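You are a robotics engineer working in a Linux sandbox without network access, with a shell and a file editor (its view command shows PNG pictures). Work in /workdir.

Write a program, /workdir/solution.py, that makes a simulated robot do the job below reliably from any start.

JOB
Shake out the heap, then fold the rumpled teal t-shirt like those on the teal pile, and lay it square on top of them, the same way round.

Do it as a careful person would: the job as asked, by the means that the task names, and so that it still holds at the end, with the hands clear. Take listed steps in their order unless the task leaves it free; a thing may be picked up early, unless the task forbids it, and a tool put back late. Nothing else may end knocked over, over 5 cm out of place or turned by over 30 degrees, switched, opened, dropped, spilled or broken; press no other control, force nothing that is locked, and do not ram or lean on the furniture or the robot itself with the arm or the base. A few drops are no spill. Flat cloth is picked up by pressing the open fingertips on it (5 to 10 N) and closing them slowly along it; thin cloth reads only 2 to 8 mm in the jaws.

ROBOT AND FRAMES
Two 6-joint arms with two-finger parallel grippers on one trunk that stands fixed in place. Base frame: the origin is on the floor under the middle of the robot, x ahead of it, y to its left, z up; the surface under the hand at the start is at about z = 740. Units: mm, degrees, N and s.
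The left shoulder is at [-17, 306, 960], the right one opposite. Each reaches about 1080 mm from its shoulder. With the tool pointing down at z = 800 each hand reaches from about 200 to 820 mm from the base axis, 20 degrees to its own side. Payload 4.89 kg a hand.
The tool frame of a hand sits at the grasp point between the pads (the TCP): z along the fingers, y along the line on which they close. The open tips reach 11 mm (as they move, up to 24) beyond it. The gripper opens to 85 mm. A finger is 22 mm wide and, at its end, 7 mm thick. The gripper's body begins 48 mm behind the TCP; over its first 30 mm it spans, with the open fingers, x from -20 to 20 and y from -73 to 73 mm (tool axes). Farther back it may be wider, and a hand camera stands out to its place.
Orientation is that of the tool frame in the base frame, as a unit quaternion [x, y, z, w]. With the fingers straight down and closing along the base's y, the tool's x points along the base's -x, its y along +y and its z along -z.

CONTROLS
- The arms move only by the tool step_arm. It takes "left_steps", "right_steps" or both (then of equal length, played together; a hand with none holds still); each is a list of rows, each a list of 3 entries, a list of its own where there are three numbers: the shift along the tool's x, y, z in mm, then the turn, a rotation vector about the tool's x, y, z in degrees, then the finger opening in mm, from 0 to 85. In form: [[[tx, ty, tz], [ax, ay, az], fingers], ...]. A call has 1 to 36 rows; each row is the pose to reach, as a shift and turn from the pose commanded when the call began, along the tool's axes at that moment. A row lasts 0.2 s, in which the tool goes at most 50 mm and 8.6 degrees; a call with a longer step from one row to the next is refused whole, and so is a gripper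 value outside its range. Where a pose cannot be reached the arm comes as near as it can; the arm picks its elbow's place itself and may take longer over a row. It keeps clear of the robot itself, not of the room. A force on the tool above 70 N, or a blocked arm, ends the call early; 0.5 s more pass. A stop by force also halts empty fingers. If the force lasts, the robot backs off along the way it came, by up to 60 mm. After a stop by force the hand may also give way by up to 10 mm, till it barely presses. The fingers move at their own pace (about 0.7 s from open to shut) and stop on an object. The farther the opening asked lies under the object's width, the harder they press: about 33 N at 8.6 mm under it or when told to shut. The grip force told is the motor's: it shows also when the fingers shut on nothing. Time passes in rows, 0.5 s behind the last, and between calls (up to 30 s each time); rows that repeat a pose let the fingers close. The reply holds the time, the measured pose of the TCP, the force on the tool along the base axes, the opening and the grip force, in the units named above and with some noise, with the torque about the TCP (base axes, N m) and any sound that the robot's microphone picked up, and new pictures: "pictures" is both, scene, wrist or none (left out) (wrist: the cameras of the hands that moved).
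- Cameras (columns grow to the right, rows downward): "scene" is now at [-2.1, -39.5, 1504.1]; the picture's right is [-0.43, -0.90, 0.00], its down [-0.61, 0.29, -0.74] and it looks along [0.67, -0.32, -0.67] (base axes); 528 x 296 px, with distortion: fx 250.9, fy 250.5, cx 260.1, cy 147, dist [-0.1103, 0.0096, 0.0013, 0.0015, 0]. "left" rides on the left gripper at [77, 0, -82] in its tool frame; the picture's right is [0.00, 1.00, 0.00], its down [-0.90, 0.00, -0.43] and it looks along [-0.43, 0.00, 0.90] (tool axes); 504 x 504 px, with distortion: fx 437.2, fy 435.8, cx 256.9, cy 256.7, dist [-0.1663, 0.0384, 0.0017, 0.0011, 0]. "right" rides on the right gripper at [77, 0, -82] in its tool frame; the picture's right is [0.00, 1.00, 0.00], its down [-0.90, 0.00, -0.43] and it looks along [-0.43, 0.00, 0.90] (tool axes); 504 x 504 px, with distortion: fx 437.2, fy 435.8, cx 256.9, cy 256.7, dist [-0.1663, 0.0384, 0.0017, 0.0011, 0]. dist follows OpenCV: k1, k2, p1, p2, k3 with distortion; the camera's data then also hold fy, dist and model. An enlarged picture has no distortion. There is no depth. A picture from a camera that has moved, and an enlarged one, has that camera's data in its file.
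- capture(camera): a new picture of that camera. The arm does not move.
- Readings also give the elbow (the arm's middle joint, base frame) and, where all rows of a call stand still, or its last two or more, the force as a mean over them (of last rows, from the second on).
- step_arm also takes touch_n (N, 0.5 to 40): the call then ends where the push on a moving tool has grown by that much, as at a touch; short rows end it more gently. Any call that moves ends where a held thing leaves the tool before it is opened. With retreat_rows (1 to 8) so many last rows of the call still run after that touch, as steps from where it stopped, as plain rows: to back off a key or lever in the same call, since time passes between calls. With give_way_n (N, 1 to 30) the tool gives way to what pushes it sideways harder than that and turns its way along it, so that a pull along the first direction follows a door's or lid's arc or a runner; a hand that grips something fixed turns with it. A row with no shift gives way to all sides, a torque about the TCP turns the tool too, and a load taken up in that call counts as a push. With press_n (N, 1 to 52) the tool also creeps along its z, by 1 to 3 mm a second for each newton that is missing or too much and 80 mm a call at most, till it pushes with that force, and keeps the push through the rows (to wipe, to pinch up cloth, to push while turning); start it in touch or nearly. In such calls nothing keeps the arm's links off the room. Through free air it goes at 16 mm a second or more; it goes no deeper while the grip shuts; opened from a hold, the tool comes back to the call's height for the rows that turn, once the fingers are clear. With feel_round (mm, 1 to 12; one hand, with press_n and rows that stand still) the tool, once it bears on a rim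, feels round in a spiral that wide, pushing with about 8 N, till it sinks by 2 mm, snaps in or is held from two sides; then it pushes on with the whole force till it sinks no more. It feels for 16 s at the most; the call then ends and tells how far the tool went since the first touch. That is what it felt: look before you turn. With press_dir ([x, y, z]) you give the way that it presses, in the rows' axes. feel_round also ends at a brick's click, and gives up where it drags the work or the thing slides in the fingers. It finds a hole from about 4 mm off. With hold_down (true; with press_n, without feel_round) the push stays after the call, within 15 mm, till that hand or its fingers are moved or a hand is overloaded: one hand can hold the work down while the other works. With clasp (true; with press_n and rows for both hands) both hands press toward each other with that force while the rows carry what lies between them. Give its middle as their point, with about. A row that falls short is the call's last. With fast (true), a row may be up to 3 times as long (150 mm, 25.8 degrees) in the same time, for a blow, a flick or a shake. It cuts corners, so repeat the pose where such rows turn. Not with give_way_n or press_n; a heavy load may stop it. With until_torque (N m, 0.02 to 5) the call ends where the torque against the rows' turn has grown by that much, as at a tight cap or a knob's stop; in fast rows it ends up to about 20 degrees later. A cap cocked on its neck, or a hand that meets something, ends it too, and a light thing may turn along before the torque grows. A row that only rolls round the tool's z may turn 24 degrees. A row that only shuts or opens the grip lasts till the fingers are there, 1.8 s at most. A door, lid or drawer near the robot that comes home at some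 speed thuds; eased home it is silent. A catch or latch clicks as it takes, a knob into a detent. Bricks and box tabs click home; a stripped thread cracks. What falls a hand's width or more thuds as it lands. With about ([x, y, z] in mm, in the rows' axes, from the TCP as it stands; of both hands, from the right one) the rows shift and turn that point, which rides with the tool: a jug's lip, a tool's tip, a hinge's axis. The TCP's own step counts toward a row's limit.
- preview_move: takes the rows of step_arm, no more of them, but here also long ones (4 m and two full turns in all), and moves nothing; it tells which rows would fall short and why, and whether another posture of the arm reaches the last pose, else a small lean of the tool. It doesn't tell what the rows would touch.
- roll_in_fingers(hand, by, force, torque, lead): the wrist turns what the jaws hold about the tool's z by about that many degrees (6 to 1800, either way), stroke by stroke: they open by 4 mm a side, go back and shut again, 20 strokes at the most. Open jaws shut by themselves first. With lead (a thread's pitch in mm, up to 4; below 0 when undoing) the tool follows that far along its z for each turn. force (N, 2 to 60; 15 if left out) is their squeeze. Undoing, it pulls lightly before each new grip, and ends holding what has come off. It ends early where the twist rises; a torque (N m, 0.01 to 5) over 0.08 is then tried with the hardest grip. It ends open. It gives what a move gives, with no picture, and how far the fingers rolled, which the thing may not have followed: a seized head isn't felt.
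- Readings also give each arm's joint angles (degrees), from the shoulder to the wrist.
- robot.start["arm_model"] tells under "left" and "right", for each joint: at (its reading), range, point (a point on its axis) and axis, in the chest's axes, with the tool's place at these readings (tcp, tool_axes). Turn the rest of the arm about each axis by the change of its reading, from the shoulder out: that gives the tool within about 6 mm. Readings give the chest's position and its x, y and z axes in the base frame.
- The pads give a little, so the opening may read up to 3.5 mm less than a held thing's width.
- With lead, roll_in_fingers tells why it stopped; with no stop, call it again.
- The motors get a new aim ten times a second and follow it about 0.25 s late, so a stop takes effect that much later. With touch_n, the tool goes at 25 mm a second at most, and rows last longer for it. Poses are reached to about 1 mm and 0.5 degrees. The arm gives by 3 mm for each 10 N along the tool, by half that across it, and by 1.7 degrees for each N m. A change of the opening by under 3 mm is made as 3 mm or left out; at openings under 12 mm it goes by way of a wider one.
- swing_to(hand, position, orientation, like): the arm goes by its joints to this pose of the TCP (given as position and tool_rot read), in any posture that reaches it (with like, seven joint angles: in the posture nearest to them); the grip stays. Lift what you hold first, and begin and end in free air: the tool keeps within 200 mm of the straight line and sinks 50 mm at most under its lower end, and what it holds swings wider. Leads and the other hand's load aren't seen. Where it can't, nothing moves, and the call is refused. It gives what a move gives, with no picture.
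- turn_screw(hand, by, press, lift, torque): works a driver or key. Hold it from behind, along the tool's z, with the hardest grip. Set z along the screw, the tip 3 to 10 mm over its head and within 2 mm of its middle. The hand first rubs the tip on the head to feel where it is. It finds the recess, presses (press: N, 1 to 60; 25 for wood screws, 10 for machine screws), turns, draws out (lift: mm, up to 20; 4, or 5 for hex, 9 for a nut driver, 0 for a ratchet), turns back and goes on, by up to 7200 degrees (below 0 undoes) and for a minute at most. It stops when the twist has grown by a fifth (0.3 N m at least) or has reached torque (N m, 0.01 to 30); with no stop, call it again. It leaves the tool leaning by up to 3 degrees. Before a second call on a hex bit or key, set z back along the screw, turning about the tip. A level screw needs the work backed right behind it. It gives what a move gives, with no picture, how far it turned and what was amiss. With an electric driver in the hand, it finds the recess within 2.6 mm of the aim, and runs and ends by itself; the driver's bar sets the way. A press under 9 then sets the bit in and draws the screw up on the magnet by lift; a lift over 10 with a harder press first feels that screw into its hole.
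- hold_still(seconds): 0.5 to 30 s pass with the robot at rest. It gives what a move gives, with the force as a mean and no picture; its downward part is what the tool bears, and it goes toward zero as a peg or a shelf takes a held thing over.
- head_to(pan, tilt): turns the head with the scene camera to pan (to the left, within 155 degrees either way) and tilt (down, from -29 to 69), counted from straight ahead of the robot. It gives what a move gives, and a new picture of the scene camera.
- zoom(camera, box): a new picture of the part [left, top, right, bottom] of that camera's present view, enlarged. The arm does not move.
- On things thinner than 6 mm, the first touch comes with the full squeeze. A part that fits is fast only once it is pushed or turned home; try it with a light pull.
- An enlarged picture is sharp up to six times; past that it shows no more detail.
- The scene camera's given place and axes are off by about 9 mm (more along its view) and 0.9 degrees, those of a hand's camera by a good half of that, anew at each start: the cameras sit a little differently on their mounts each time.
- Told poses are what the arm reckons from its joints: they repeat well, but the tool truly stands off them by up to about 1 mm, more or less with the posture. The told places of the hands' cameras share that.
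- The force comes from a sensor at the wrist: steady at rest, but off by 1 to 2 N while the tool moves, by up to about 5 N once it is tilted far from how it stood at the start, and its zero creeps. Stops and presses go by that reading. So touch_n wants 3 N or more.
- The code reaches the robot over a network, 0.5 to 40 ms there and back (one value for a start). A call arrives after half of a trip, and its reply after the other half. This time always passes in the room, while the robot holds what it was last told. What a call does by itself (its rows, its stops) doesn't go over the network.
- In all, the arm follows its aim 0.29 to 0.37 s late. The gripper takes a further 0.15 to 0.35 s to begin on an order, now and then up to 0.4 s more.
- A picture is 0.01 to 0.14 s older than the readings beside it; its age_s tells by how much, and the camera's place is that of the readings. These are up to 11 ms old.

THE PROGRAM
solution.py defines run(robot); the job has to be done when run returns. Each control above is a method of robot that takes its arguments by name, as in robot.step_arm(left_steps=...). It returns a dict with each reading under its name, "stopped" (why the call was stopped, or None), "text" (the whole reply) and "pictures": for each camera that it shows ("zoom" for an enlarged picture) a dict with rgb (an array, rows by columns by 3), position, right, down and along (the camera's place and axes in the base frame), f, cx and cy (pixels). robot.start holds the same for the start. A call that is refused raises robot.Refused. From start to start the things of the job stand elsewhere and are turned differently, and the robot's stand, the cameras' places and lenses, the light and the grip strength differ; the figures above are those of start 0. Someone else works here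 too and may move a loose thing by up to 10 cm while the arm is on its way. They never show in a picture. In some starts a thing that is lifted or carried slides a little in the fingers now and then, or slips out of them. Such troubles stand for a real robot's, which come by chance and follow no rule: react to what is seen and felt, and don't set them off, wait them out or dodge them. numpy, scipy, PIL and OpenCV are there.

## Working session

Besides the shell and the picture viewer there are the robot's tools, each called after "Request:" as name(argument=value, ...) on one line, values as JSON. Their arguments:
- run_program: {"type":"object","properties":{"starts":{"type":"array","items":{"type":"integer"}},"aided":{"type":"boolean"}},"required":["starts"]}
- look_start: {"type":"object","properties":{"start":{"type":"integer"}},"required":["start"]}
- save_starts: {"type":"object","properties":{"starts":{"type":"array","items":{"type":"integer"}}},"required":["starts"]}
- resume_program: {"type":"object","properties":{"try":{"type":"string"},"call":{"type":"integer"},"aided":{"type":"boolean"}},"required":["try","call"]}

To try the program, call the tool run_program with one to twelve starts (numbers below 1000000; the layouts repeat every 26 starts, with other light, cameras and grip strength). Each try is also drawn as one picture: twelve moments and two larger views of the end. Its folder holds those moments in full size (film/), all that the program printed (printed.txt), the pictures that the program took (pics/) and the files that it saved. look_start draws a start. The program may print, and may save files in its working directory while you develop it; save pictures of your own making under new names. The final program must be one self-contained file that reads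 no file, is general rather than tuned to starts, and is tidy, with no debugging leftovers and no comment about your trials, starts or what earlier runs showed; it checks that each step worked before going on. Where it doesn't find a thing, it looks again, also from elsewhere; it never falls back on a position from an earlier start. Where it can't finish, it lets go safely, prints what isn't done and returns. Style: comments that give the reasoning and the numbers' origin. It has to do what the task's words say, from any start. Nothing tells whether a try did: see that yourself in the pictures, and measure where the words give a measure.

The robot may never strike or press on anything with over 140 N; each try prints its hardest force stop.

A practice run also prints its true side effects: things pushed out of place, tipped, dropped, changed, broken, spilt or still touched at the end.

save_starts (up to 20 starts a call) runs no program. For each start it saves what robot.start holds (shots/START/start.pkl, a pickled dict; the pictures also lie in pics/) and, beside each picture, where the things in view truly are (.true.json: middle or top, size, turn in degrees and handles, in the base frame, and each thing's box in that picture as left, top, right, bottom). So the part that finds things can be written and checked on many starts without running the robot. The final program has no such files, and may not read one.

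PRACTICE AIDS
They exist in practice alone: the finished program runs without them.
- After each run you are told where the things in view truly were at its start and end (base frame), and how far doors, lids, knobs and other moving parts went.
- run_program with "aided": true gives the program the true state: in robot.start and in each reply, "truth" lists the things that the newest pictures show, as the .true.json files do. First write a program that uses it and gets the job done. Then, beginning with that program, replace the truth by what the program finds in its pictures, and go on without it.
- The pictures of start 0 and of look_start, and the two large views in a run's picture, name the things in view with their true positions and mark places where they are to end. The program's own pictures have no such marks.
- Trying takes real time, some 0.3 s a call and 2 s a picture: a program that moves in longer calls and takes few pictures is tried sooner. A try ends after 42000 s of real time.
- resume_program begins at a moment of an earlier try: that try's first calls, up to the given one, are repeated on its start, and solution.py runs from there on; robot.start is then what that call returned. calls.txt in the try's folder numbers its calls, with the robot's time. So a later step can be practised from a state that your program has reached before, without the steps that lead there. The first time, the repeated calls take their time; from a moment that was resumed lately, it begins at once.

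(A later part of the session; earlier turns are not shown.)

Request:
run_program(starts=[73,77,53,54,55,58,60,61,62,63,65,66], aided=true)

```text
start 73: the program ran to its end; ended at 162 s after 60 calls; force stops 0; side effects: none; picture: runs/015_start73/film.png
truly, at the start (base frame, mm): teal t-shirt middle [694.0, -348.0, 772.0], its own corners (two of the hem, then the upper outer ends) [[617.0, -328.0, 741.0], [688.0, -343.0, 741.0], [710.0, -457.0, 741.0], [665.0, -258.0, 741.0]], the middle of its top edge [766.0, -396.0, 745.0], 20% lying open; folded teal t-shirt middle [411.0, -257.0, 777.0], turned -73.0 degrees; folded teal t-shirt middle [413.0, -261.0, 756.0], turned -75.0 degrees; shirt board middle [411.0, -262.0, 743.0], turned -74.0 degrees
truly, at the end (base frame, mm): teal t-shirt middle [401.0, -262.0, 802.0], its own corners (two of the hem, then the upper outer ends) [[483.0, -202.0, 795.0], [499.0, -276.0, 798.0], [445.0, -231.0, 810.0], [398.0, -208.0, 805.0]], the middle of its top edge [507.0, -235.0, 789.0], 27% lying open; folded teal t-shirt middle [410.0, -257.0, 777.0], turned -73.0 degrees; folded teal t-shirt middle [413.0, -261.0, 756.0], turned -75.0 degrees; shirt board middle [411.0, -262.0, 743.0], turned -74.0 degrees

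start 77: the program ran to its end; ended at 424 s after 133 calls; force stops 0; side effects: none; picture: runs/015_start77/film.png
truly, at the start (base frame, mm): teal t-shirt middle [670.0, -466.0, 772.0], its own corners (two of the hem, then the upper outer ends) [[591.0, -455.0, 741.0], [664.0, -461.0, 741.0], [700.0, -572.0, 741.0], [630.0, -380.0, 741.0]], the middle of its top edge [748.0, -503.0, 745.0], 20% lying open; folded teal t-shirt middle [393.0, -358.0, 777.0], turned -73.0 degrees; folded teal t-shirt middle [395.0, -361.0, 756.0], turned -76.0 degrees; shirt board middle [393.0, -363.0, 743.0], turned -75.0 degrees
truly, at the end (base frame, mm): teal t-shirt middle [555.0, 117.0, 755.0], its own corners (two of the hem, then the upper outer ends) [[684.0, 265.0, 742.0], [675.0, 174.0, 745.0], [477.0, -12.0, 741.0], [428.0, 174.0, 751.0]], the middle of its top edge [429.0, 60.0, 742.0], 42% lying open

start 53: the program ran to its end; ended at 169 s after 62 calls; force stops 0; side effects: none; picture: runs/015_start53/film.png
truly, at the start (base frame, mm): teal t-shirt middle [669.0, -367.0, 772.0], its own corners (two of the hem, then the upper outer ends) [[590.0, -372.0, 741.0], [662.0, -363.0, 741.0], [719.0, -465.0, 741.0], [613.0, -290.0, 741.0]], the middle of its top edge [753.0, -389.0, 745.0], 21% lying open; folded teal t-shirt middle [423.0, -274.0, 777.0], turned -110.0 degrees; folded teal t-shirt middle [418.0, -279.0, 756.0], turned -113.0 degrees; shirt board middle [420.0, -278.0, 743.0], turned -111.0 degrees
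truly, at the end (base frame, mm): teal t-shirt middle [412.0, -277.0, 801.0], its own corners (two of the hem, then the upper outer ends) [[515.0, -267.0, 796.0], [477.0, -350.0, 796.0], [461.0, -269.0, 810.0], [453.0, -303.0, 800.0]], the middle of its top edge [514.0, -320.0, 789.0], 29% lying open; folded teal t-shirt middle [423.0, -274.0, 777.0], turned -110.0 degrees; folded teal t-shirt middle [418.0, -279.0, 756.0], turned -113.0 degrees; shirt board middle [420.0, -278.0, 743.0], turned -111.0 degrees

start 54: the program ran to its end; ended at 171 s after 62 calls; force stops 0; side effects: none; picture: runs/015_start54/film.png
truly, at the start (base frame, mm): teal t-shirt middle [672.0, -384.0, 772.0], its own corners (two of the hem, then the upper outer ends) [[593.0, -375.0, 741.0], [665.0, -380.0, 741.0], [703.0, -490.0, 741.0], [631.0, -299.0, 741.0]], the middle of its top edge [750.0, -422.0, 745.0], 21% lying open; folded teal t-shirt middle [413.0, -309.0, 777.0], turned -83.0 degrees; folded teal t-shirt middle [415.0, -313.0, 756.0], turned -86.0 degrees; shirt board middle [412.0, -314.0, 743.0], turned -85.0 degrees
truly, at the end (base frame, mm): teal t-shirt middle [398.0, -312.0, 801.0], its own corners (two of the hem, then the upper outer ends) [[490.0, -260.0, 792.0], [496.0, -366.0, 795.0], [428.0, -270.0, 808.0], [428.0, -323.0, 799.0]], the middle of its top edge [511.0, -287.0, 789.0], 28% lying open; folded teal t-shirt middle [413.0, -309.0, 777.0], turned -83.0 degrees; folded teal t-shirt middle [415.0, -313.0, 756.0], turned -86.0 degrees; shirt board middle [412.0, -314.0, 743.0], turned -85.0 degrees

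start 55: the program ran to its end; ended at 166 s after 60 calls; force stops 0; side effects: none; picture: runs/015_start55/film.png
truly, at the start (base frame, mm): teal t-shirt middle [696.0, -459.0, 772.0], its own corners (two of the hem, then the upper outer ends) [[621.0, -433.0, 741.0], [691.0, -453.0, 741.0], [705.0, -569.0, 741.0], [674.0, -367.0, 741.0]], the middle of its top edge [765.0, -511.0, 745.0], 21% lying open; folded teal t-shirt middle [427.0, -343.0, 777.0], turned -87.0 degrees; folded teal t-shirt middle [428.0, -350.0, 756.0], turned -90.0 degrees; shirt board middle [426.0, -348.0, 743.0], turned -88.0 degrees
truly, at the end (base frame, mm): teal t-shirt middle [415.0, -348.0, 802.0], its own corners (two of the hem, then the upper outer ends) [[511.0, -327.0, 799.0], [500.0, -350.0, 808.0], [443.0, -296.0, 809.0], [429.0, -357.0, 796.0]], the middle of its top edge [521.0, -353.0, 791.0], 26% lying open; folded teal t-shirt middle [427.0, -343.0, 777.0], turned -87.0 degrees; folded teal t-shirt middle [428.0, -350.0, 756.0], turned -90.0 degrees; shirt board middle [426.0, -348.0, 743.0], turned -88.0 degrees

start 58: the program ran to its end; ended at 165 s after 59 calls; force stops 0; side effects: none; picture: runs/015_start58/film.png
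truly, at the start (base frame, mm): teal t-shirt middle [724.0, -357.0, 772.0], its own corners (two of the hem, then the upper outer ends) [[645.0, -345.0, 741.0], [718.0, -352.0, 741.0], [752.0, -463.0, 741.0], [686.0, -270.0, 741.0]], the middle of its top edge [801.0, -396.0, 745.0], 21% lying open; folded teal t-shirt middle [417.0, -271.0, 777.0], turned -68.0 degrees; folded teal t-shirt middle [420.0, -278.0, 756.0], turned -71.0 degrees; shirt board middle [418.0, -276.0, 743.0], turned -70.0 degrees
truly, at the end (base frame, mm): teal t-shirt middle [405.0, -282.0, 802.0], its own corners (two of the hem, then the upper outer ends) [[482.0, -235.0, 802.0], [503.0, -277.0, 799.0], [440.0, -262.0, 807.0], [431.0, -243.0, 810.0]], the middle of its top edge [507.0, -248.0, 790.0], 27% lying open; folded teal t-shirt middle [417.0, -271.0, 777.0], turned -68.0 degrees; folded teal t-shirt middle [420.0, -278.0, 756.0], turned -71.0 degrees; shirt board middle [418.0, -276.0, 743.0], turned -70.0 degrees

start 60: the program ran to its end; ended at 148 s after 59 calls; force stops 0; side effects: none; picture: runs/015_start60/film.png
truly, at the start (base frame, mm): teal t-shirt middle [732.0, -417.0, 772.0], its own corners (two of the hem, then the upper outer ends) [[653.0, -407.0, 741.0], [726.0, -413.0, 741.0], [762.0, -523.0, 741.0], [692.0, -332.0, 741.0]], the middle of its top edge [810.0, -455.0, 745.0], 21% lying open; folded teal t-shirt middle [403.0, -367.0, 777.0], turned -104.0 degrees; folded teal t-shirt middle [399.0, -377.0, 756.0], turned -107.0 degrees; shirt board middle [401.0, -372.0, 743.0], turned -105.0 degrees
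truly, at the end (base frame, mm): teal t-shirt middle [392.0, -367.0, 802.0], its own corners (two of the hem, then the upper outer ends) [[485.0, -379.0, 798.0], [473.0, -423.0, 797.0], [421.0, -379.0, 813.0], [420.0, -372.0, 810.0]], the middle of its top edge [500.0, -388.0, 792.0], 28% lying open; folded teal t-shirt middle [403.0, -367.0, 777.0], turned -104.0 degrees; folded teal t-shirt middle [399.0, -377.0, 756.0], turned -107.0 degrees; shirt board middle [401.0, -372.0, 743.0], turned -105.0 degrees

start 61: the program ran to its end; ended at 396 s after 152 calls; force stops 0; side effects: none; picture: runs/015_start61/film.png
truly, at the start (base frame, mm): teal t-shirt middle [751.0, -403.0, 772.0], its own corners (two of the hem, then the upper outer ends) [[674.0, -386.0, 741.0], [746.0, -398.0, 741.0], [772.0, -511.0, 741.0], [719.0, -314.0, 741.0]], the middle of its top edge [826.0, -448.0, 745.0], 21% lying open; folded teal t-shirt middle [412.0, -303.0, 777.0], turned -98.0 degrees; folded teal t-shirt middle [410.0, -317.0, 756.0], turned -100.0 degrees; shirt board middle [411.0, -308.0, 743.0], turned -99.0 degrees
truly, at the end (base frame, mm): teal t-shirt middle [601.0, 137.0, 754.0], its own corners (two of the hem, then the upper outer ends) [[534.0, 131.0, 742.0], [381.0, 40.0, 743.0], [565.0, 108.0, 741.0], [675.0, 276.0, 744.0]], the middle of its top edge [674.0, 210.0, 742.0], 41% lying open; folded teal t-shirt middle [412.0, -303.0, 777.0], turned -98.0 degrees; folded teal t-shirt middle [410.0, -317.0, 756.0], turned -100.0 degrees; shirt board middle [411.0, -308.0, 743.0], turned -99.0 degrees

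start 62: the program ran to its end; ended at 224 s after 88 calls; force stops 0; side effects: none; picture: runs/015_start62/film.png
truly, at the start (base frame, mm): teal t-shirt middle [761.0, -390.0, 772.0], its own corners (two of the hem, then the upper outer ends) [[682.0, -396.0, 741.0], [754.0, -386.0, 741.0], [813.0, -487.0, 741.0], [704.0, -314.0, 741.0]], the middle of its top edge [845.0, -411.0, 745.0], 21% lying open; folded teal t-shirt middle [431.0, -284.0, 777.0], turned -84.0 degrees; folded teal t-shirt middle [433.0, -289.0, 756.0], turned -87.0 degrees; shirt board middle [430.0, -289.0, 743.0], turned -86.0 degrees
truly, at the end (base frame, mm): teal t-shirt middle [419.0, -288.0, 803.0], its own corners (two of the hem, then the upper outer ends) [[503.0, -251.0, 797.0], [501.0, -287.0, 809.0], [463.0, -280.0, 813.0], [453.0, -242.0, 807.0]], the middle of its top edge [531.0, -293.0, 792.0], 26% lying open; folded teal t-shirt middle [431.0, -284.0, 777.0], turned -84.0 degrees; folded teal t-shirt middle [433.0, -289.0, 756.0], turned -87.0 degrees; shirt board middle [430.0, -289.0, 743.0], turned -86.0 degrees

start 63: the program ran to its end; ended at 311 s after 112 calls; force stops 0; side effects: none; picture: runs/015_start63/film.png
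truly, at the start (base frame, mm): teal t-shirt middle [732.0, -434.0, 772.0], its own corners (two of the hem, then the upper outer ends) [[653.0, -427.0, 741.0], [726.0, -430.0, 741.0], [767.0, -539.0, 741.0], [689.0, -350.0, 741.0]], the middle of its top edge [812.0, -469.0, 745.0], 21% lying open; folded teal t-shirt middle [436.0, -293.0, 777.0], turned -84.0 degrees; folded teal t-shirt middle [438.0, -298.0, 756.0], turned -87.0 degrees; shirt board middle [435.0, -298.0, 743.0], turned -86.0 degrees
truly, at the end (base frame, mm): teal t-shirt middle [426.0, -294.0, 804.0], its own corners (two of the hem, then the upper outer ends) [[527.0, -250.0, 798.0], [516.0, -362.0, 793.0], [467.0, -299.0, 808.0], [450.0, -269.0, 799.0]], the middle of its top edge [540.0, -286.0, 794.0], 25% lying open; folded teal t-shirt middle [436.0, -293.0, 777.0], turned -84.0 degrees; folded teal t-shirt middle [438.0, -298.0, 756.0], turned -87.0 degrees; shirt board middle [435.0, -298.0, 743.0], turned -86.0 degrees

start 65: the program ran to its end; ended at 381 s after 136 calls; force stops 0; side effects: none; picture: runs/015_start65/film.png
truly, at the start (base frame, mm): teal t-shirt middle [710.0, -346.0, 772.0], its own corners (two of the hem, then the upper outer ends) [[633.0, -328.0, 741.0], [705.0, -341.0, 741.0], [730.0, -454.0, 741.0], [679.0, -257.0, 741.0]], the middle of its top edge [785.0, -392.0, 745.0], 21% lying open; folded teal t-shirt middle [458.0, -242.0, 777.0], turned -88.0 degrees; folded teal t-shirt middle [457.0, -250.0, 756.0], turned -91.0 degrees; shirt board middle [456.0, -247.0, 743.0], turned -89.0 degrees
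truly, at the end (base frame, mm): teal t-shirt middle [444.0, -237.0, 801.0], its own corners (two of the hem, then the upper outer ends) [[546.0, -186.0, 794.0], [539.0, -243.0, 804.0], [477.0, -238.0, 808.0], [471.0, -213.0, 805.0]], the middle of its top edge [554.0, -236.0, 797.0], 27% lying open; folded teal t-shirt middle [458.0, -242.0, 777.0], turned -88.0 degrees; folded teal t-shirt middle [457.0, -250.0, 756.0], turned -91.0 degrees; shirt board middle [456.0, -247.0, 743.0], turned -89.0 degrees

start 66: the program ran to its end; ended at 161 s after 62 calls; force stops 0; side effects: none; picture: runs/015_start66/film.png
truly, at the start (base frame, mm): teal t-shirt middle [653.0, -448.0, 772.0], its own corners (two of the hem, then the upper outer ends) [[573.0, -447.0, 741.0], [646.0, -444.0, 741.0], [695.0, -550.0, 741.0], [603.0, -367.0, 741.0]], the middle of its top edge [735.0, -477.0, 745.0], 20% lying open; folded teal t-shirt middle [397.0, -297.0, 777.0], turned -83.0 degrees; folded teal t-shirt middle [399.0, -301.0, 756.0], turned -85.0 degrees; shirt board middle [397.0, -302.0, 743.0], turned -84.0 degrees
truly, at the end (base frame, mm): teal t-shirt middle [386.0, -297.0, 801.0], its own corners (two of the hem, then the upper outer ends) [[473.0, -264.0, 798.0], [483.0, -328.0, 802.0], [413.0, -276.0, 806.0], [426.0, -257.0, 809.0]], the middle of its top edge [497.0, -283.0, 789.0], 27% lying open; folded teal t-shirt middle [397.0, -297.0, 777.0], turned -83.0 degrees; folded teal t-shirt middle [399.0, -301.0, 756.0], turned -85.0 degrees; shirt board middle [397.0, -302.0, 743.0], turned -84.0 degrees
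```

```bash
cd /workdir; python3 dev/judge.py runs/015_*; for k in 73 53 54 55 58 60 66; do echo "=== $k"; grep -v '^ *$' runs/015_start$k/printed.txt | sed '/solution.py/,$d' | grep -vE '^    truth|shift|piles|^\[pinched|^\[survey|^pile' | cut -c1-150; done
```

```text
53 FL [91. 96.] FR [  94. -107.] NL [-102.   91.] NR [-111.  -92.] w 203/183 neck [101. -12.] top 824 | strip [187. 187. 186. 187. 191. 191.] neck -10 collar -9 print 3 | stack [183. 188. 199. 204. 205.] [205. 226.] 0.89
54 FL [93. 90.] FR [ 95. -85.] NL [-110.   81.] NR [-104.  -85.] w 176/166 neck [100.  10.] top 824 | strip [187. 181. 169. 168. 169. 173.] neck 5 collar 7 print 10 | stack [166. 178. 187. 193. 183.] [201. 231.] 0.85
55 FL [90. 82.] FR [  87. -102.] NL [-103.   85.] NR [-111.  -82.] w 184/168 neck [ 93. -15.] top 825 | strip [185. 178. 173. 170. 175. 174.] neck -5 collar -3 print 0 | stack [166. 171. 172. 178. 182.] [182. 221.] 0.89
58 FL [92. 76.] FR [  84. -109.] NL [-109.   81.] NR [-113.  -80.] w 185/161 neck [ 92. -12.] top 825 | strip [189. 181. 174. 167. 171. 177.] neck -1 collar -2 print 2 | stack [164. 171. 181. 190. 194.] [194. 224.] 0.87
60 FL [86. 99.] FR [ 95. -96.] NL [-103.   92.] NR [-110.  -82.] w 195/174 neck [99.  3.] top 827 | strip [176. 173. 175. 174. 177. 180.] neck -9 collar -8 print 1 | stack [178. 182. 187. 197. 195.] [199. 221.] 0.88
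61 not on pile
62 FL [97. 76.] FR [ 97. -96.] NL [-102.   83.] NR [-115.  -85.] w 172/169 neck [ 99. -19.] top 831 | strip [180. 172. 171. 171. 177. 179.] neck -12 collar -8 print -4 | stack [166. 172. 175. 178. 183.] [182. 228.] 0.91
63 FL [94. 78.] FR [ 97. -88.] NL [-99.  84.] NR [-108.  -83.] w 165/167 neck [104.  -4.] top 833 | strip [180. 179. 167. 165. 169. 165.] neck 7 collar 4 print -2 | stack [169. 170. 176. 183. 185.] [186. 230.] 0.89
65 FL [83. 98.] FR [ 92. -91.] NL [-110.   85.] NR [-107.  -84.] w 189/169 neck [96.  3.] top 823 | strip [179. 175. 168. 168. 173. 171.] neck -0 collar -1 print -3 | stack [165. 172. 180. 188. 186.] [190. 226.] 0.87
66 FL [95. 92.] FR [ 99. -86.] NL [-112.   83.] NR [-104.  -83.] w 178/166 neck [101.   2.] top 825 | strip [174. 173. 173. 171. 176. 183.] neck -1 collar -2 print 3 | stack [166. 169. 177. 183. 184.] [185. 223.] 0.90
73 FL [94. 81.] FR [ 98. -92.] NL [-106.   86.] NR [-109.  -89.] w 173/175 neck [98. -7.] top 826 | strip [189. 186. 181. 177. 181. 181.] neck -4 collar -4 print 3 | stack [173. 174. 182. 187. 185.] [188. 228.] 0.90
77 not on pile
=== 73
layout 21 {}
>> find_shirt t 20.7
>> shake_out t 27.8
>> shake_and_lay t 46.6
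    spread False 309.6 [558.5  75.2] 30.2 L [117. 186. 138. 105. 155.   0.] R [135. 169. 214.  51. -37.   0.] hem True
>> lay_out t 56.9
    spread True 418.7 [289.2 129.3] -3.6 L [154. 158. 159. 184. 187. 146.] R [142. 155. 150. 168. 219. 162.] hem True
>> fold_side t 84.5 1
    spread True 427.2 [286.5 142.6] -3.1 L [85. 87. 87. 86. 88. 90.] R [152. 160. 157. 201. 235. 171.] hem False
>> fold_side t 107.4 -1
    spread True 424.7 [284.8 126.1] -1.8 L [102. 101.  99.  94.  93.  91.] R [88. 85. 82. 83. 88. 90.] hem False
>> put_on_pile t 130.2
[stack 8] real 3967 t 156 L z1023.7 F-0.1 o24.4 g0 R z1128.0 F-0.5 o24.4 g0
    excess [ 2.8  2.4  1.4 -3.2] overhang 4.9 collar [112.6  -8. ] print 3458
inspect None
>> put_down t 155.9 True
RESULT None
[end] real 3989 t 162 L z1073.3 F-0.1 o84.8 g0 R z1122.1 F-0.6 o84.8 g0
=== 53
layout 1 {}
>> find_shirt t 18.6
>> shake_out t 24.6
>> shake_and_lay t 49.3
    spread False 313.5 [610.6  77.3] 48.9 L [141. 190. 100.  38.  64.   0.] R [271. 220.  92.  49. -19.   0.] hem True
>> lay_out t 60.6
    spread True 426.5 [288.2 117.1] -2.1 L [155. 158. 158. 200. 195. 157.] R [158. 154. 149. 148. 162. 161.] hem True
>> fold_side t 88.4 1
    spread True 427.9 [287.2 131.5] -1.9 L [87. 89. 94. 94. 98. 99.] R [161. 159. 154. 155. 176. 175.] hem False
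>> fold_side t 111.2 -1
    spread True 424.9 [286.3 107.3] 0.1 L [108. 109. 108. 107. 104. 101.] R [79. 79. 78. 81. 88. 89.] hem False
>> put_on_pile t 133.4
[stack 8] real 4207 t 158 L z1023.0 F0.0 o24.5 g0 R z1132.2 F0.1 o24.0 g0
    excess [ 3.1 17.7  1.6  3.9] overhang 7.1 collar [113.1 -12.5] print 3182
>> square_up t 158.3
[stack 9] real 4264 t 165 L z1023.9 F0.0 o24.5 g0 R z1131.7 F0.0 o24.0 g0
    excess [ 3.3 12.5  1.3  4.3] overhang 6.9 collar [113.1 -11.3] print 3180
inspect None
>> put_down t 164.9 True
RESULT None
[end] real 4279 t 169 L z1073.7 F-0.5 o84.8 g0 R z1124.2 F-0.2 o85.2 g0
=== 54
layout 2 {}
>> find_shirt t 18.4
>> shake_out t 24.3
>> shake_and_lay t 48.9
    spread False 308.0 [614.8  64.2] 49.7 L [144. 187.  95.  55.  62.   0.] R [271. 212.  92.  43. -27.   0.] hem True
>> lay_out t 60.1
    spread True 433.0 [285.5 103.6] -1.0 L [151. 157. 161. 195. 190. 167.] R [154. 159. 156. 170. 210. 167.] hem True
>> fold_side t 89.7 1
    spread True 430.9 [288.1 103.5] 2.4 L [94. 90. 82. 82. 86. 90.] R [153. 158. 158. 199. 215. 169.] hem False
>> fold_side t 112.2 -1
    spread True 431.0 [286.7  98.6] 1.5 L [96. 93. 83. 80. 80. 79.] R [91. 89. 86. 88. 90. 93.] hem False
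>> put_on_pile t 134.1
[stack 8] real 4104 t 160 L z1023.2 F-0.5 o24.1 g0 R z1130.3 F1.0 o23.4 g0
    excess [ 5.2 13.3  3.7  2.3] overhang 3.7 collar [112.3  10.7] print 3584
>> square_up t 159.7
[stack 9] real 4169 t 166 L z1022.7 F-0.3 o24.1 g0 R z1129.9 F0.2 o23.4 g0
    excess [ 5.6 11.2  3.4  2.1] overhang 2.6 collar [112.1  11.8] print 3573
inspect None
>> put_down t 166.2 True
RESULT None
[end] real 4188 t 171 L z1073.4 F0.2 o85.0 g0 R z1123.6 F0.6 o85.0 g0
=== 55
layout 3 {}
>> find_shirt t 19.5
>> shake_out t 26.3
>> shake_and_lay t 51.0
    spread False 312.1 [540.3  52.7] 25.2 L [119. 184. 141. 109. 146.   0.] R [136. 167. 245.  89. -34.   0.] hem True
>> lay_out t 62.7
    spread True 433.3 [290.8 102. ] -1.3 L [152. 155. 158. 197. 206. 160.] R [156. 157. 155. 203. 240. 172.] hem True
>> fold_side t 89.8 1
    spread True 432.3 [291.1 116.9] -2.0 L [80. 82. 81. 81. 84. 85.] R [158. 159. 158. 208. 245. 177.] hem False
>> fold_side t 111.9 -1
    spread True 430.2 [287.8  82.7] 1.3 L [106. 103.  99.  94.  92.  89.] R [79. 75. 75. 76. 84. 86.] hem False
>> put_on_pile t 134.1
[stack 8] real 4383 t 161 L z1023.0 F0.1 o24.3 g0 R z1130.6 F-1.1 o23.7 g0
    excess [ 3.9  2.4 -1.7 -4.7] overhang 5.0 collar [107.6 -12. ] print 3230
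inspect None
>> put_down t 161.2 True
RESULT None
[end] real 4400 t 166 L z1073.7 F-0.3 o85.1 g0 R z1123.9 F0.2 o85.1 g0
=== 58
layout 6 {}
>> find_shirt t 18.9
>> shake_out t 25.1
>> shake_and_lay t 48.6
    spread False 305.4 [535.4  78.7] 10.8 L [129. 175. 146. 133. 197.   0.] R [ 142.  157.  256.  158. -142.    0.] hem True
>> lay_out t 58.9
    spread True 429.2 [287.5 123.1] -1.8 L [147. 157. 159. 169. 189. 155.] R [160. 158. 154. 157. 170. 168.] hem True
>> fold_side t 87.1 1
    spread True 427.4 [286.5 132.7] -0.8 L [90. 82. 83. 82. 89. 94.] R [159. 158. 157. 162. 176. 175.] hem False
>> fold_side t 109.8 -1
    spread True 426.6 [284.4 113.8] 0.3 L [102. 100.  94.  90.  87.  87.] R [87. 81. 80. 78. 84. 88.] hem False
>> put_on_pile t 131.9
[stack 8] real 4317 t 159 L z1024.3 F-0.1 o23.5 g0 R z1128.9 F-0.5 o24.1 g0
    excess [ 6.1 13.  -5.4 -7.3] overhang 4.3 collar [106.5 -10.7] print 3544
inspect None
>> put_down t 158.6 True
RESULT None
[end] real 4338 t 164 L z1074.3 F-0.5 o84.8 g0 R z1123.8 F0.2 o85.1 g0
=== 60
layout 8 {}
>> find_shirt t 19.3
>> shake_out t 25.3
>> shake_and_lay t 42.8
    spread False 309.1 [612.2  59.8] 49.1 L [142. 178.  84.  70.  59.   0.] R [275. 215. 110.  45. -28.   0.] hem True
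>> lay_out t 53.1
    spread True 429.2 [288.6 112.1] -1.2 L [143. 153. 153. 205. 232. 157.] R [133. 154. 153. 175. 195. 161.] hem True
>> fold_side t 82.1 1
    spread True 430.4 [288.1 132.7] -2.6 L [80. 78. 79. 82. 86. 91.] R [143. 159. 158. 181. 205. 168.] hem False
>> fold_side t 100.4 -1
    spread True 425.2 [288.8 110.7] -3.4 L [99. 98. 99. 97. 97. 96.] R [79. 76. 76. 77. 80. 83.] hem False
>> put_on_pile t 117.9
[stack 8] real 3575 t 144 L z1023.4 F-0.2 o24.4 g0 R z1138.0 F-0.5 o24.4 g0
    excess [2.1 8.3 0.2 7. ] overhang 3.7 collar [110.    2.5] print 3600
inspect None
>> put_down t 143.5 True
RESULT None
[end] real 3593 t 148 L z1072.7 F-0.4 o84.8 g0 R z1122.8 F0.3 o85.2 g0
=== 66
layout 14 {'faults': (('put_on_pile', 1, 3, ('right',), 0.5),), 'cap': 380}
>> find_shirt t 19.9
>> shake_out t 25.8
>> shake_and_lay t 45.5
    spread False 310.8 [617.1  67.1] 51.1 L [141. 185.  91.  57.  57.   0.] R [271. 216.  98.  48. -26.   0.] hem True
>> lay_out t 55.7
    spread True 429.8 [289.6 104.2] 0.3 L [147. 156. 157. 166. 195. 160.] R [158. 157. 155. 203. 236. 163.] hem True
>> fold_side t 82.2 1
    spread True 427.9 [288.1 111.2] 1.3 L [84. 83. 82. 81. 86. 91.] R [155. 158. 159. 210. 239. 164.] hem False
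>> fold_side t 104.9 -1
    spread True 426.1 [287.1 107.9] 0.6 L [84. 84. 85. 85. 89. 91.] R [91. 89. 88. 86. 87. 91.] hem False
>> put_on_pile t 127.2
FAULT ('put_on_pile', 1, 3, ('right',), 0.5)
[fault] real 3715 t 148 L z915.0 F0.1 o7.3 g17 R z915.0 F-0.6 o6.8 g21
[stack 9] real 4032 t 156 L z1023.0 F-0.3 o24.0 g0 R z1129.9 F0.7 o23.5 g0
    excess [ 1.5 -6.2 -0.2  4.4] overhang 6.9 collar [111.7   2.4] print 3702
inspect None
>> put_down t 155.9 True
RESULT None
[end] real 4053 t 161 L z1072.9 F-0.2 o85.1 g0 R z1122.6 F-0.5 o85.1 g0
```

```bash
cd /workdir; for k in 77 61; do echo "=== $k"; grep -v '^ *$' runs/015_start$k/printed.txt | sed '/solution.py/,$d' | grep -vE '^    truth|shift|piles|^pile' | cut -c1-150; done
```

```text
=== 77
layout 25 {}
>> find_shirt t 20.1
>> shake_out t 26.2
[pinched] real 510 t 40 L z766.0 F6.8 o2.4 g29 R z766.8 F2.2 o2.8 g25
>> shake_and_lay t 50.4
[survey 2] real 1138 t 61 L z1112.2 F-0.1 o24.0 g0 R z1113.1 F-0.6 o23.6 g0
    spread False 316.4 [610.7  68.7] 50.5 L [143. 183.  92.  63.  53.   0.] R [283. 224. 101.  49. -17.   0.] hem True
>> lay_out t 60.9
[pinched] real 1451 t 72 L z766.4 F7.4 o6.4 g6 R z766.0 F6.0 o3.2 g29
[survey 3] real 1960 t 89 L z1113.6 F-0.3 o24.0 g0 R z1112.0 F-0.5 o24.0 g0
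    spread True 428.6 [287.7  95.6] 0.4 L [136. 155. 160. 178. 202. 157.] R [147. 155. 156. 197. 202. 158.] hem True
>> fold_side t 89.3 1
[pinched] real 2262 t 100 L z768.0 F6.0 o3.2 g4 R z765.6 F5.5 o4.0 g11
[survey 4] real 2536 t 112 L z1113.5 F0.4 o23.6 g0 R z1111.8 F0.3 o24.0 g0
    spread True 423.1 [296.5 112.5] 0.7 L [75. 80. 71. 76. 82. 85.] R [152. 159. 159. 204. 212. 161.] hem False
>> fold_side t 112.1 -1
[pinched] real 2831 t 123 L z766.3 F6.3 o3.2 g5 R z767.6 F5.1 o3.2 g4
[survey 5] real 3073 t 134 L z1112.8 F0.1 o24.0 g0 R z1112.8 F-0.2 o24.0 g0
    spread True 418.8 [300.1  88.1] 2.9 L [95. 90. 74. 75. 76. 78.] R [73. 71. 72. 79. 90. 94.] hem False
>> shake_by_collar t 134.1
[pinched] real 4614 t 171 L z769.1 F1.7 o2.8 g15 R z767.7 F1.7 o0.8 g13
>> shake_and_lay t 173.8
[survey 6] real 4919 t 185 L z1113.1 F-0.2 o23.6 g0 R z1112.2 F0.0 o23.6 g0
    spread False 398.9 [329.  110.1] 0.5 L [ 73.  92. 134. 109.  83.  65.] R [ 81.  89. 135. 138. 113.  81.] hem False
>> shake_out t 185.2
[pinched] real 5287 t 200 L z766.8 F2.7 o2.8 g18 R z766.0 F4.7 o2.4 g29
>> shake_and_lay t 206.8
[survey 7] real 5651 t 217 L z1114.0 F0.6 o24.0 g0 R z1113.3 F0.3 o24.0 g0
    not spread; hem False area 92464.8
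>> shake_out t 217.1
[pinched] real 6342 t 253 L z766.8 F1.1 o2.4 g17 R z766.7 F4.4 o2.4 g29
>> shake_and_lay t 258.8
[survey 8] real 6608 t 269 L z1114.4 F0.7 o24.0 g0 R z1114.7 F-0.5 o24.4 g0
    not spread; hem False area 110295.9
>> shake_out t 269.3
[pinched] real 6788 t 285 L z766.1 F2.3 o2.4 g20 R z765.7 F0.8 o2.8 g29
>> shake_and_lay t 291.6
[survey 9] real 7039 t 303 L z1114.7 F0.3 o24.4 g0 R z1113.7 F-0.3 o24.4 g0
    spread False 298.1 [631.   25.1] 48.3 L [ 47. 135. 114.  96.  69.   0.] R [228. 158.  63.   7. -41.   0.] hem False
>> shake_out t 302.9
[pinched] real 7264 t 318 L z767.0 F1.7 o2.0 g17 R z764.3 F5.0 o2.8 g29
>> shake_and_lay t 324.6
[survey 10] real 7612 t 335 L z1114.2 F0.4 o24.0 g0 R z1114.5 F-0.3 o24.4 g0
    spread False 338.8 [668.5 201. ] -59.8 L [110. 108.  36.   0. -42.   0.] R [ 99. 113.  78. 103.  93.   0.] hem False
>> shake_out t 334.9
[pinched] real 8001 t 360 L z766.7 F2.4 o2.0 g16 R z766.9 F2.1 o4.0 g29
>> shake_and_lay t 367.7
[survey 11] real 8417 t 378 L z1113.5 F0.6 o23.6 g0 R z1114.5 F-0.4 o23.6 g0
    spread False 65.4 [777.5 129.3] 64.8 L [113.  83.   0.   0.   0.   0.] R [ 16. -13.   0.   0.   0.   0.] hem False
>> draw_out t 378.5
[pinched] real 8511 t 391 L z767.0 F5.3 o2.8 g29 R z1126.0 F-0.2 o84.8 g0
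>> trail t 390.7
>> find_shirt t 401.5
[survey 12] real 8713 t 409 L z1113.5 F0.9 o24.4 g0 R z1113.9 F0.1 o23.6 g0
    spread False 395.4 [398.3  43. ] 23.4 L [ 55. 118.  74. 101.  94.  90.] R [ 89. 104.  68.  49.  28.   6.] hem False
>> shake_out t 408.6
Setback: the heap has moved.
>> put_down t 411.8 True
>> find_shirt t 418.7
[survey 14] real 8752 t 424 L z1113.5 F1.0 o24.0 g0 R z1114.4 F-0.3 o23.6 g0
    spread False 395.4 [399.7  40.2] 23.8 L [ 58. 121.  76. 102.  95.  91.] R [ 87. 102.  66.  48.  27.   5.] hem False
Traceback (most recent call last):
=== 61
layout 9 {'redo': True, 'cap': 380}
>> find_shirt t 18.4
>> shake_out t 24.3
[pinched] real 231 t 31 L z767.5 F4.5 o1.9 g24 R z767.2 F6.4 o2.4 g25
>> shake_and_lay t 42.9
[survey 2] real 879 t 54 L z1110.5 F0.0 o24.0 g0 R z1113.7 F-0.1 o24.3 g0
    spread False 308.3 [616.8 120.1] -45.8 L [280. 215. 112.  39. -25.   0.] R [148. 179.  87.  50.  75.   0.] hem True
>> lay_out t 53.8
[pinched] real 1194 t 65 L z766.9 F6.3 o4.5 g4 R z766.6 F5.9 o3.5 g25
[survey 3] real 1665 t 81 L z1114.2 F0.0 o24.3 g0 R z1112.2 F0.0 o23.7 g0
    spread True 429.0 [287.4  99.5] -2.7 L [152. 157. 160. 191. 186. 157.] R [155. 152. 148. 143. 165. 166.] hem True
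>> fold_side t 80.6 1
[pinched] real 1938 t 91 L z766.4 F6.1 o2.9 g7 R z766.9 F5.7 o4.5 g6
[survey 4] real 2213 t 102 L z1114.7 F0.0 o23.7 g0 R z1111.9 F0.6 o24.0 g0
    spread True 427.9 [292.9 115.6] -3.1 L [79. 81. 86. 86. 85. 92.] R [156. 159. 157. 156. 176. 170.] hem False
>> fold_side t 102.5 -1
[pinched] real 2491 t 114 L z766.7 F6.0 o3.5 g5 R z767.1 F5.7 o4.0 g8
[survey 5] real 2841 t 126 L z1112.9 F-0.2 o24.3 g0 R z1112.6 F-1.0 o24.0 g0
    spread True 423.2 [293.9  58.7] 2.2 L [129. 127. 120. 111. 104. 101.] R [47. 48. 48. 65. 82. 91.] hem False
>> put_on_pile t 125.6
[pinched] real 3309 t 141 L z767.0 F2.3 o4.0 g25 R z769.4 F6.1 o8.0 g16
[stack 8] real 4017 t 156 L z1023.6 F0.0 o24.0 g0 R z1131.7 F-0.3 o24.0 g0
    excess [ 1.2 10.   1.7 -2.4] overhang 2.1 collar [112.1 -11.4] print 3202
inspect None
Again, since of a test.
>> take_off_pile t 156.2
[pinched] real 4332 t 165 L z818.2 F5.4 o3.2 g16 R z822.2 F5.6 o6.1 g18
[survey 9] real 4575 t 175 L z1114.4 F-0.1 o24.0 g0 R z1114.5 F-0.6 o23.7 g0
    spread False 209.0 [401.4  96.2] 5.3 L [81. 95. 87.  0.  0.  0.] R [ 88. 124.  45.   0.   0.   0.] hem False
>> shake_out t 174.6
[pinched] real 5041 t 188 L z768.3 F6.2 o3.5 g25 R z773.0 F1.8 o0.8 g16
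Setback: stopped in row 10 (right hand): the held thing left the tool; the commanded pose is now the measured one.
>> put_down t 189.8 True
>> trail t 194.6
>> find_shirt t 204.4
[survey 10] real 5486 t 210 L z1114.1 F0.1 o24.3 g0 R z1113.4 F0.0 o24.0 g0
    spread False 400.9 [412.9  10. ] 25.0 L [105. 103. 103.  96. 124. 125.] R [11. 50. 56. 42. -8.  2.] hem False
>> shake_out t 209.6
Setback: the heap has moved.
>> put_down t 213.3 True
>> find_shirt t 220.7
[survey 12] real 5543 t 226 L z1114.0 F-0.1 o23.7 g0 R z1114.1 F0.4 o24.0 g0
    spread False 400.7 [413.1  10.1] 25.1 L [105. 103. 103.  97. 124. 125.] R [11. 51. 56. 43. -7.  1.] hem False
>> shake_out t 226.0
Setback: the heap has moved.
>> put_down t 229.6 True
>> find_shirt t 237.3
[survey 14] real 5601 t 243 L z1113.6 F-0.3 o24.3 g0 R z1114.0 F-0.3 o23.7 g0
    spread False 401.6 [413.5   9.5] 25.1 L [106. 103. 104.  97. 124. 126.] R [10. 49. 56. 42. -8.  0.] hem False
>> shake_out t 242.6
Setback: the heap has moved.
>> put_down t 246.2 True
>> find_shirt t 253.8
[survey 16] real 5655 t 259 L z1113.9 F-0.6 o23.7 g0 R z1114.0 F-0.4 o24.3 g0
    spread False 401.3 [412.5  10.9] 25.0 L [104. 101. 102.  95. 123. 125.] R [12. 51. 57. 44. -6.  3.] hem False
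>> shake_out t 259.2
Setback: the heap has moved.
>> put_down t 262.8 True
>> find_shirt t 270.4
[survey 18] real 5701 t 276 L z1113.9 F0.1 o24.0 g0 R z1113.7 F-0.1 o24.3 g0
    spread False 401.5 [411.5  12.4] 24.7 L [103. 100. 102.  95. 123. 125.] R [13. 53. 58. 44. -6.  2.] hem False
>> draw_out t 275.6
Setback: the heap has moved.
>> put_down t 284.6 True
>> find_shirt t 292.4
[survey 20] real 5761 t 298 L z1113.6 F0.0 o24.0 g0 R z1114.0 F0.0 o24.3 g0
    spread False 401.6 [409.7  16.1] 24.1 L [100.  97.  99.  95. 125. 124.] R [17. 55. 59. 46. -6.  3.] hem False
>> shake_out t 297.8
Setback: the heap has moved.
>> put_down t 301.4 True
>> find_shirt t 308.8
[survey 22] real 5815 t 314 L z1114.5 F0.5 o24.0 g0 R z1114.4 F-0.1 o24.0 g0
    spread False 401.4 [411.7  11.6] 24.8 L [104. 101. 102.  96. 124. 125.] R [13. 52. 57. 43. -7.  2.] hem False
>> shake_out t 314.0
Setback: the heap has moved.
>> put_down t 317.6 True
>> find_shirt t 325.1
[survey 24] real 5859 t 330 L z1114.0 F0.2 o24.0 g0 R z1114.1 F-0.2 o24.3 g0
    spread False 401.2 [407.7  21. ] 23.4 L [ 95.  93.  96.  91. 126. 122.] R [22. 59. 62. 49. -4.  4.] hem False
>> shake_out t 330.4
Setback: the heap has moved.
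>> put_down t 334.1 True
>> find_shirt t 341.5
[survey 26] real 5907 t 347 L z1113.9 F-0.3 o23.7 g0 R z1114.1 F-0.4 o23.7 g0
    spread False 402.3 [409.9  15.2] 24.2 L [100.  98. 100.  94. 124. 125.] R [17. 55. 60. 46. -6.  3.] hem False
>> shake_out t 346.7
Setback: the heap has moved.
>> put_down t 350.4 True
>> find_shirt t 358.0
[survey 28] real 5958 t 363 L z1114.0 F-0.2 o24.0 g0 R z1113.9 F-0.6 o24.8 g0
    spread False 401.4 [412.2  11.3] 24.8 L [104. 102. 102.  96. 124. 125.] R [12. 51. 57. 43. -7.  2.] hem False
>> shake_out t 363.2
Setback: the heap has moved.
>> put_down t 366.8 True
>> find_shirt t 374.3
[survey 30] real 6006 t 380 L z1114.5 F0.1 o23.7 g0 R z1113.6 F-0.5 o23.7 g0
    spread False 401.2 [407.3  20.4] 23.4 L [ 95.  94.  96.  92. 125. 122.] R [22. 59. 62. 48. -5.  3.] hem False
>> draw_out t 379.5
Setback: the heap has moved.
>> put_down t 388.4 True
Traceback (most recent call last):
```

```bash
cd /workdir; cat dev/sheet.py; ls runs/015_start77 runs/015_start73; for k in 62 63 65; do echo "=== $k"; grep -v '^ *$' runs/015_start$k/printed.txt | sed '/solution.py/,$d' | grep -vE '^    truth|shift|piles|^pile|^\[survey' | cut -c1-150; done; python3 dev/sheet.py view/a.png 4 480 runs/015_start77/top0{3,4,5,6,7,8,9}.png runs/015_start77/top1{0,1,2}.png
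```

```text
import sys,cv2,numpy as np
# sheet.py out cols height files...
out,cols,h=sys.argv[1],int(sys.argv[2]),int(sys.argv[3])
ims=[]
for f in sys.argv[4:]:
    im=cv2.imread(f); im=cv2.resize(im,(int(im.shape[1]*h/im.shape[0]),h),interpolation=cv2.INTER_CUBIC if h>im.shape[0] else cv2.INTER_AREA)
    cv2.putText(im,f[5:-4].replace('start','') if f.startswith('runs') else f,(3,14),0,0.45,(0,255,255),1); ims.append(im)
rows=[np.hstack(ims[i:i+cols]) for i in range(0,len(ims),cols)]
w=max(r.shape[1] for r in rows)
cv2.imwrite(out,np.vstack([np.pad(r,((0,0),(0,w-r.shape[1]),(0,0))) for r in rows]))
runs/015_start73:
calls.txt
film
film.png
pics
printed.txt
shape01.pkl
shape02.pkl
shape03.pkl
shape04.pkl
shape05.pkl
shape08.pkl
side06.png
side07.png
side09.png
solution.py
top01.png
top02.png
top03.png
top04.png
top05.png
top08.png

runs/015_start77:
calls.txt
film
film.png
pics
printed.txt
shape01.pkl
shape02.pkl
shape03.pkl
shape04.pkl
shape05.pkl
shape06.pkl
shape07.pkl
shape08.pkl
shape09.pkl
shape10.pkl
shape11.pkl
shape12.pkl
shape13.pkl
shape14.pkl
shape15.pkl
solution.py
top01.png
top02.png
top03.png
top04.png
top05.png
top06.png
top07.png
top08.png
top09.png
top10.png
top11.png
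top12.png
top13.png
top14.png
top15.png
=== 62
layout 10 {'faults': (('shake_and_lay', 1, 1, ('left',), 0),), 'cap': 380}
>> find_shirt t 17.8
>> shake_out t 24.0
[pinched] real 495 t 37 L z766.7 F1.9 o2.4 g19 R z766.3 F5.7 o2.8 g26
>> shake_and_lay t 47.6
FAULT ('shake_and_lay', 1, 1, ('left',), 0)
[fault] real 969 t 53 L z1202.8 F0.1 o0.0 g19 R z1202.2 F-0.9 o2.8 g26
Setback: the left hand holds no cloth.
>> put_down t 53.2 True
>> trail t 58.5
>> find_shirt t 69.3
    spread False 403.8 [408.5 182.1] -28.4 L [52. 43. 49. 44. 11.  6.] R [54. 93. 85. 88. 76. 60.] hem False
>> shake_out t 74.5
[pinched] real 1557 t 81 L z766.1 F7.0 o3.2 g26 R z767.6 F4.6 o2.0 g27
>> shake_and_lay t 87.2
    spread False 346.0 [648.3  18.2] 57.7 L [153. 223. 112.  92.  79.  66.] R [229. 157. 100.  54.  14. -19.] hem False
>> shake_out t 97.2
[pinched] real 2394 t 110 L z766.9 F1.9 o2.8 g25 R z766.8 F5.7 o4.4 g26
>> shake_and_lay t 114.7
    spread False 332.8 [572.2 133.8] -42.7 L [170. 261. 157.  74.  -6.   0.] R [144. 184.  95.  40.  61.   0.] hem True
>> lay_out t 126.2
[pinched] real 3181 t 137 L z766.6 F5.8 o4.8 g6 R z766.0 F6.3 o3.2 g26
    spread True 436.2 [290.9 102.9] -2.3 L [148. 160. 161. 179. 213. 167.] R [162. 162. 157. 172. 189. 175.] hem True
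>> fold_side t 153.1 1
[pinched] real 3905 t 160 L z766.3 F7.5 o4.0 g26 R z765.5 F6.3 o3.6 g26
    spread True 437.5 [289.9 107.8] -0.6 L [91. 87. 85. 83. 87. 90.] R [159. 160. 157. 185. 197. 178.] hem False
>> fold_side t 171.1 -1
[pinched] real 4489 t 182 L z766.3 F4.8 o4.0 g6 R z766.3 F3.7 o4.0 g7
    spread True 430.5 [290.1  80.5] 0.8 L [105. 103. 102.  98.  98.  97.] R [74. 69. 69. 74. 79. 82.] hem False
>> put_on_pile t 194.1
[pinched] real 4909 t 204 L z768.7 F5.6 o7.2 g16 R z768.3 F6.6 o6.8 g16
[stack 12] real 5484 t 218 L z1023.0 F-0.4 o24.4 g0 R z1129.6 F-0.5 o23.6 g0
    excess [ 3.9 -0.1  1.5 -6. ] overhang 2.9 collar [112.6 -17.8] print 3623
inspect None
>> put_down t 218.4 True
RESULT None
[end] real 5503 t 224 L z1073.9 F0.8 o85.2 g0 R z1123.4 F-0.2 o84.8 g0
=== 63
layout 11 {'faults': (('lay_out', 1, 1, ('right',), 0.6),), 'cap': 380}
>> find_shirt t 19.0
>> shake_out t 24.8
[pinched] real 390 t 36 L z766.1 F5.9 o2.4 g14 R z766.9 F5.9 o2.8 g39
>> shake_and_lay t 47.5
    spread False 310.0 [517.9  65. ] 15.6 L [140. 178. 155. 176. 214.   0.] R [143. 157. 216. 178. -90.   0.] hem True
>> lay_out t 59.3
[pinched] real 1387 t 70 L z766.4 F5.4 o5.2 g4 R z766.4 F7.4 o4.0 g33
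FAULT ('lay_out', 1, 1, ('right',), 0.6)
[fault] real 1748 t 81 L z1187.2 F-0.6 o3.6 g39 R z1187.9 F-0.5 o0.0 g32
Setback: the right hand holds no cloth.
>> put_down t 81.2 True
>> trail t 86.3
>> find_shirt t 96.7
    spread False 430.3 [352.9  69.9] 32.2 L [-17. -12.  29.  25.   4. -14.] R [109. 112. 111. 109. 102.  99.] hem False
>> shake_out t 102.2
[pinched] real 2597 t 116 L z767.4 F2.1 o5.6 g24 R z768.7 F6.2 o1.6 g38
>> shake_and_lay t 122.5
    spread False 298.5 [711.6  10.6] 67.4 L [163. 213.  91.  63.  37.   0.] R [102.  76.  38.  10.  -6.   0.] hem False
>> shake_out t 132.4
[pinched] real 3224 t 139 L z766.9 F5.6 o3.6 g39 R z766.2 F7.2 o1.6 g39
>> shake_and_lay t 144.6
    not spread; hem False area 94511.5
>> shake_out t 156.4
[pinched] real 4264 t 169 L z767.0 F0.9 o2.4 g32 R z766.5 F6.0 o2.4 g39
>> shake_and_lay t 174.6
    spread False 237.4 [591.7 109.5] -16.1 L [ 148.  208.  128. -152.    0.    0.] R [ 96. 156. 184. 215.   0.   0.] hem False
>> shake_out t 187.3
[pinched] real 4805 t 194 L z766.1 F5.2 o2.8 g39 R z767.3 F6.2 o3.6 g39
>> shake_and_lay t 199.2
    spread False 325.3 [604.9  61. ] 51.2 L [151. 189.  90.  37.  48.   0.] R [297. 224. 127.  58. -11.   0.] hem True
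>> lay_out t 209.2
[pinched] real 5468 t 220 L z766.4 F6.2 o3.6 g15 R z766.6 F5.8 o4.4 g4
    spread True 430.7 [291.9 112.7] -1.9 L [139. 153. 154. 189. 190. 155.] R [134. 148. 160. 199. 189. 181.] hem True
>> fold_side t 236.3 1
[pinched] real 5932 t 247 L z766.4 F6.1 o3.6 g10 R z766.3 F5.9 o3.2 g39
    spread True 429.0 [294.7 131. ] -2.5 L [85. 81. 79. 79. 87. 87.] R [150. 157. 166. 208. 199. 192.] hem False
>> fold_side t 258.2 -1
[pinched] real 6254 t 269 L z766.1 F5.4 o4.0 g11 R z766.7 F6.0 o2.8 g39
    spread True 422.6 [299.1  89.8] 1.4 L [117. 111. 100.  92.  87.  80.] R [68. 68. 66. 76. 83. 87.] hem False
>> put_on_pile t 279.6
[pinched] real 6528 t 290 L z768.6 F7.5 o5.2 g27 R z767.9 F6.6 o5.2 g26
[stack 15] real 6819 t 306 L z1023.2 F0.6 o24.0 g0 R z1124.4 F-0.3 o24.0 g0
    excess [ 3.   1.7  5.  -6.7] overhang 4.3 collar [113.5   1.9] print 3403
inspect None
>> put_down t 305.5 True
RESULT None
[end] real 6830 t 311 L z1073.8 F0.4 o85.2 g0 R z1123.3 F-0.1 o85.2 g0
=== 65
layout 13 {'faults': (('put_on_pile', 1, 2, ('left',), 0),), 'cap': 380}
>> find_shirt t 18.1
>> shake_out t 24.0
[pinched] real 548 t 38 L z765.4 F5.5 o2.9 g11 R z766.9 F2.6 o2.9 g41
>> shake_and_lay t 49.4
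    spread False 314.2 [606.4  79.2] 49.1 L [142. 188.  94.  54.  67.   0.] R [283. 226. 103.  48. -18.   0.] hem True
>> lay_out t 59.8
[pinched] real 1544 t 72 L z766.5 F4.9 o2.3 g29 R z766.1 F6.2 o4.9 g6
    spread True 432.2 [287.2 114.8] -1.3 L [154. 156. 156. 190. 182. 164.] R [156. 157. 154. 192. 216. 163.] hem True
>> fold_side t 88.4 1
[pinched] real 2288 t 100 L z766.5 F5.3 o3.6 g14 R z765.7 F5.6 o3.6 g14
    spread True 428.9 [289.9 132.9] -2.6 L [96. 88. 86. 87. 93. 94.] R [155. 158. 159. 202. 222. 167.] hem False
>> fold_side t 111.1 -1
[pinched] real 2750 t 120 L z766.4 F5.8 o3.6 g40 R z766.2 F5.2 o3.6 g41
    spread True 428.3 [288.  115.3] -1.6 L [111. 106.  98.  95.  96.  93.] R [85. 83. 85. 84. 87. 91.] hem False
>> put_on_pile t 130.9
[pinched] real 3284 t 142 L z768.1 F5.3 o5.9 g23 R z768.3 F6.5 o6.5 g30
FAULT ('put_on_pile', 1, 2, ('left',), 0)
[fault] real 3575 t 147 L z981.4 F-0.2 o0.0 g33 R z981.0 F-0.2 o5.9 g30
Setback: the left hand holds no cloth.
>> put_down t 147.3 True
>> trail t 152.5
>> find_shirt t 164.6
    spread False 201.1 [577.9  19.8] -13.9 L [136. 132.  56.   0.   0.   0.] R [12. 47. 47.  0.  0.  0.] hem False
>> shake_out t 170.1
[pinched] real 4740 t 183 L z766.7 F5.2 o2.9 g17 R z773.4 F2.3 o3.2 g41
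>> shake_and_lay t 188.8
    spread False 296.3 [620.7 -35.9] 46.9 L [129. 181.  73.  56.  71.   0.] R [135. 155.  94.  25. -28.   0.] hem False
>> shake_out t 198.9
[pinched] real 5516 t 212 L z766.5 F2.5 o3.2 g31 R z767.4 F2.8 o2.0 g32
>> shake_and_lay t 217.1
    spread False 369.8 [478.2 141.4] -20.8 L [146. 155. 165. 237.  86. -33.] R [ 89. 154. 111. 112. 128.  74.] hem False
>> shake_out t 227.7
[pinched] real 5990 t 238 L z766.4 F5.6 o2.9 g11 R z766.2 F5.6 o3.2 g41
>> shake_and_lay t 243.1
    spread False 322.9 [645.7  32.8] 60.7 L [146. 217.  92.  64.  47.  39.] R [154. 117.  66.  30.  -3. -32.] hem False
>> shake_out t 253.6
[pinched] real 6457 t 264 L z766.1 F5.9 o2.9 g40 R z765.7 F5.9 o4.0 g14
>> shake_and_lay t 268.8
    spread False 324.4 [519.4  59.2] 15.3 L [134. 179. 148. 126. 171.   0.] R [138. 159. 258. 163. -15.   0.] hem True
>> lay_out t 279.2
[pinched] real 6862 t 290 L z766.3 F6.1 o4.3 g12 R z766.1 F4.7 o3.2 g41
    spread True 435.0 [288.5 115. ] -2.5 L [153. 159. 160. 192. 209. 164.] R [163. 160. 157. 158. 198. 182.] hem True
>> fold_side t 308.5 1
[pinched] real 7346 t 320 L z766.5 F6.1 o2.9 g41 R z765.9 F6.6 o4.0 g10
    spread True 432.2 [289.6 125. ] -3.0 L [87. 80. 81. 81. 84. 87.] R [159. 158. 157. 163. 203. 181.] hem False
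>> fold_side t 331.1 -1
[pinched] real 7529 t 338 L z766.1 F6.0 o3.2 g41 R z766.4 F6.9 o2.0 g40
    spread True 431.1 [286.6  98.9] -0.7 L [108. 104.  98.  93.  91.  87.] R [72. 71. 71. 75. 82. 86.] hem False
>> put_on_pile t 348.9
[pinched] real 7918 t 361 L z768.4 F5.9 o5.9 g32 R z768.2 F6.8 o6.5 g23
[stack 18] real 8274 t 376 L z1022.7 F0.4 o23.9 g0 R z1132.3 F-1.6 o23.9 g0
    excess [ 3.4 -3.2  2.   6.7] overhang 5.0 collar [109.8   3.9] print 3418
inspect None
>> put_down t 375.6 True
RESULT None
[end] real 8285 t 381 L z1073.2 F0.3 o85.1 g0 R z1122.1 F-0.7 o85.1 g0
```

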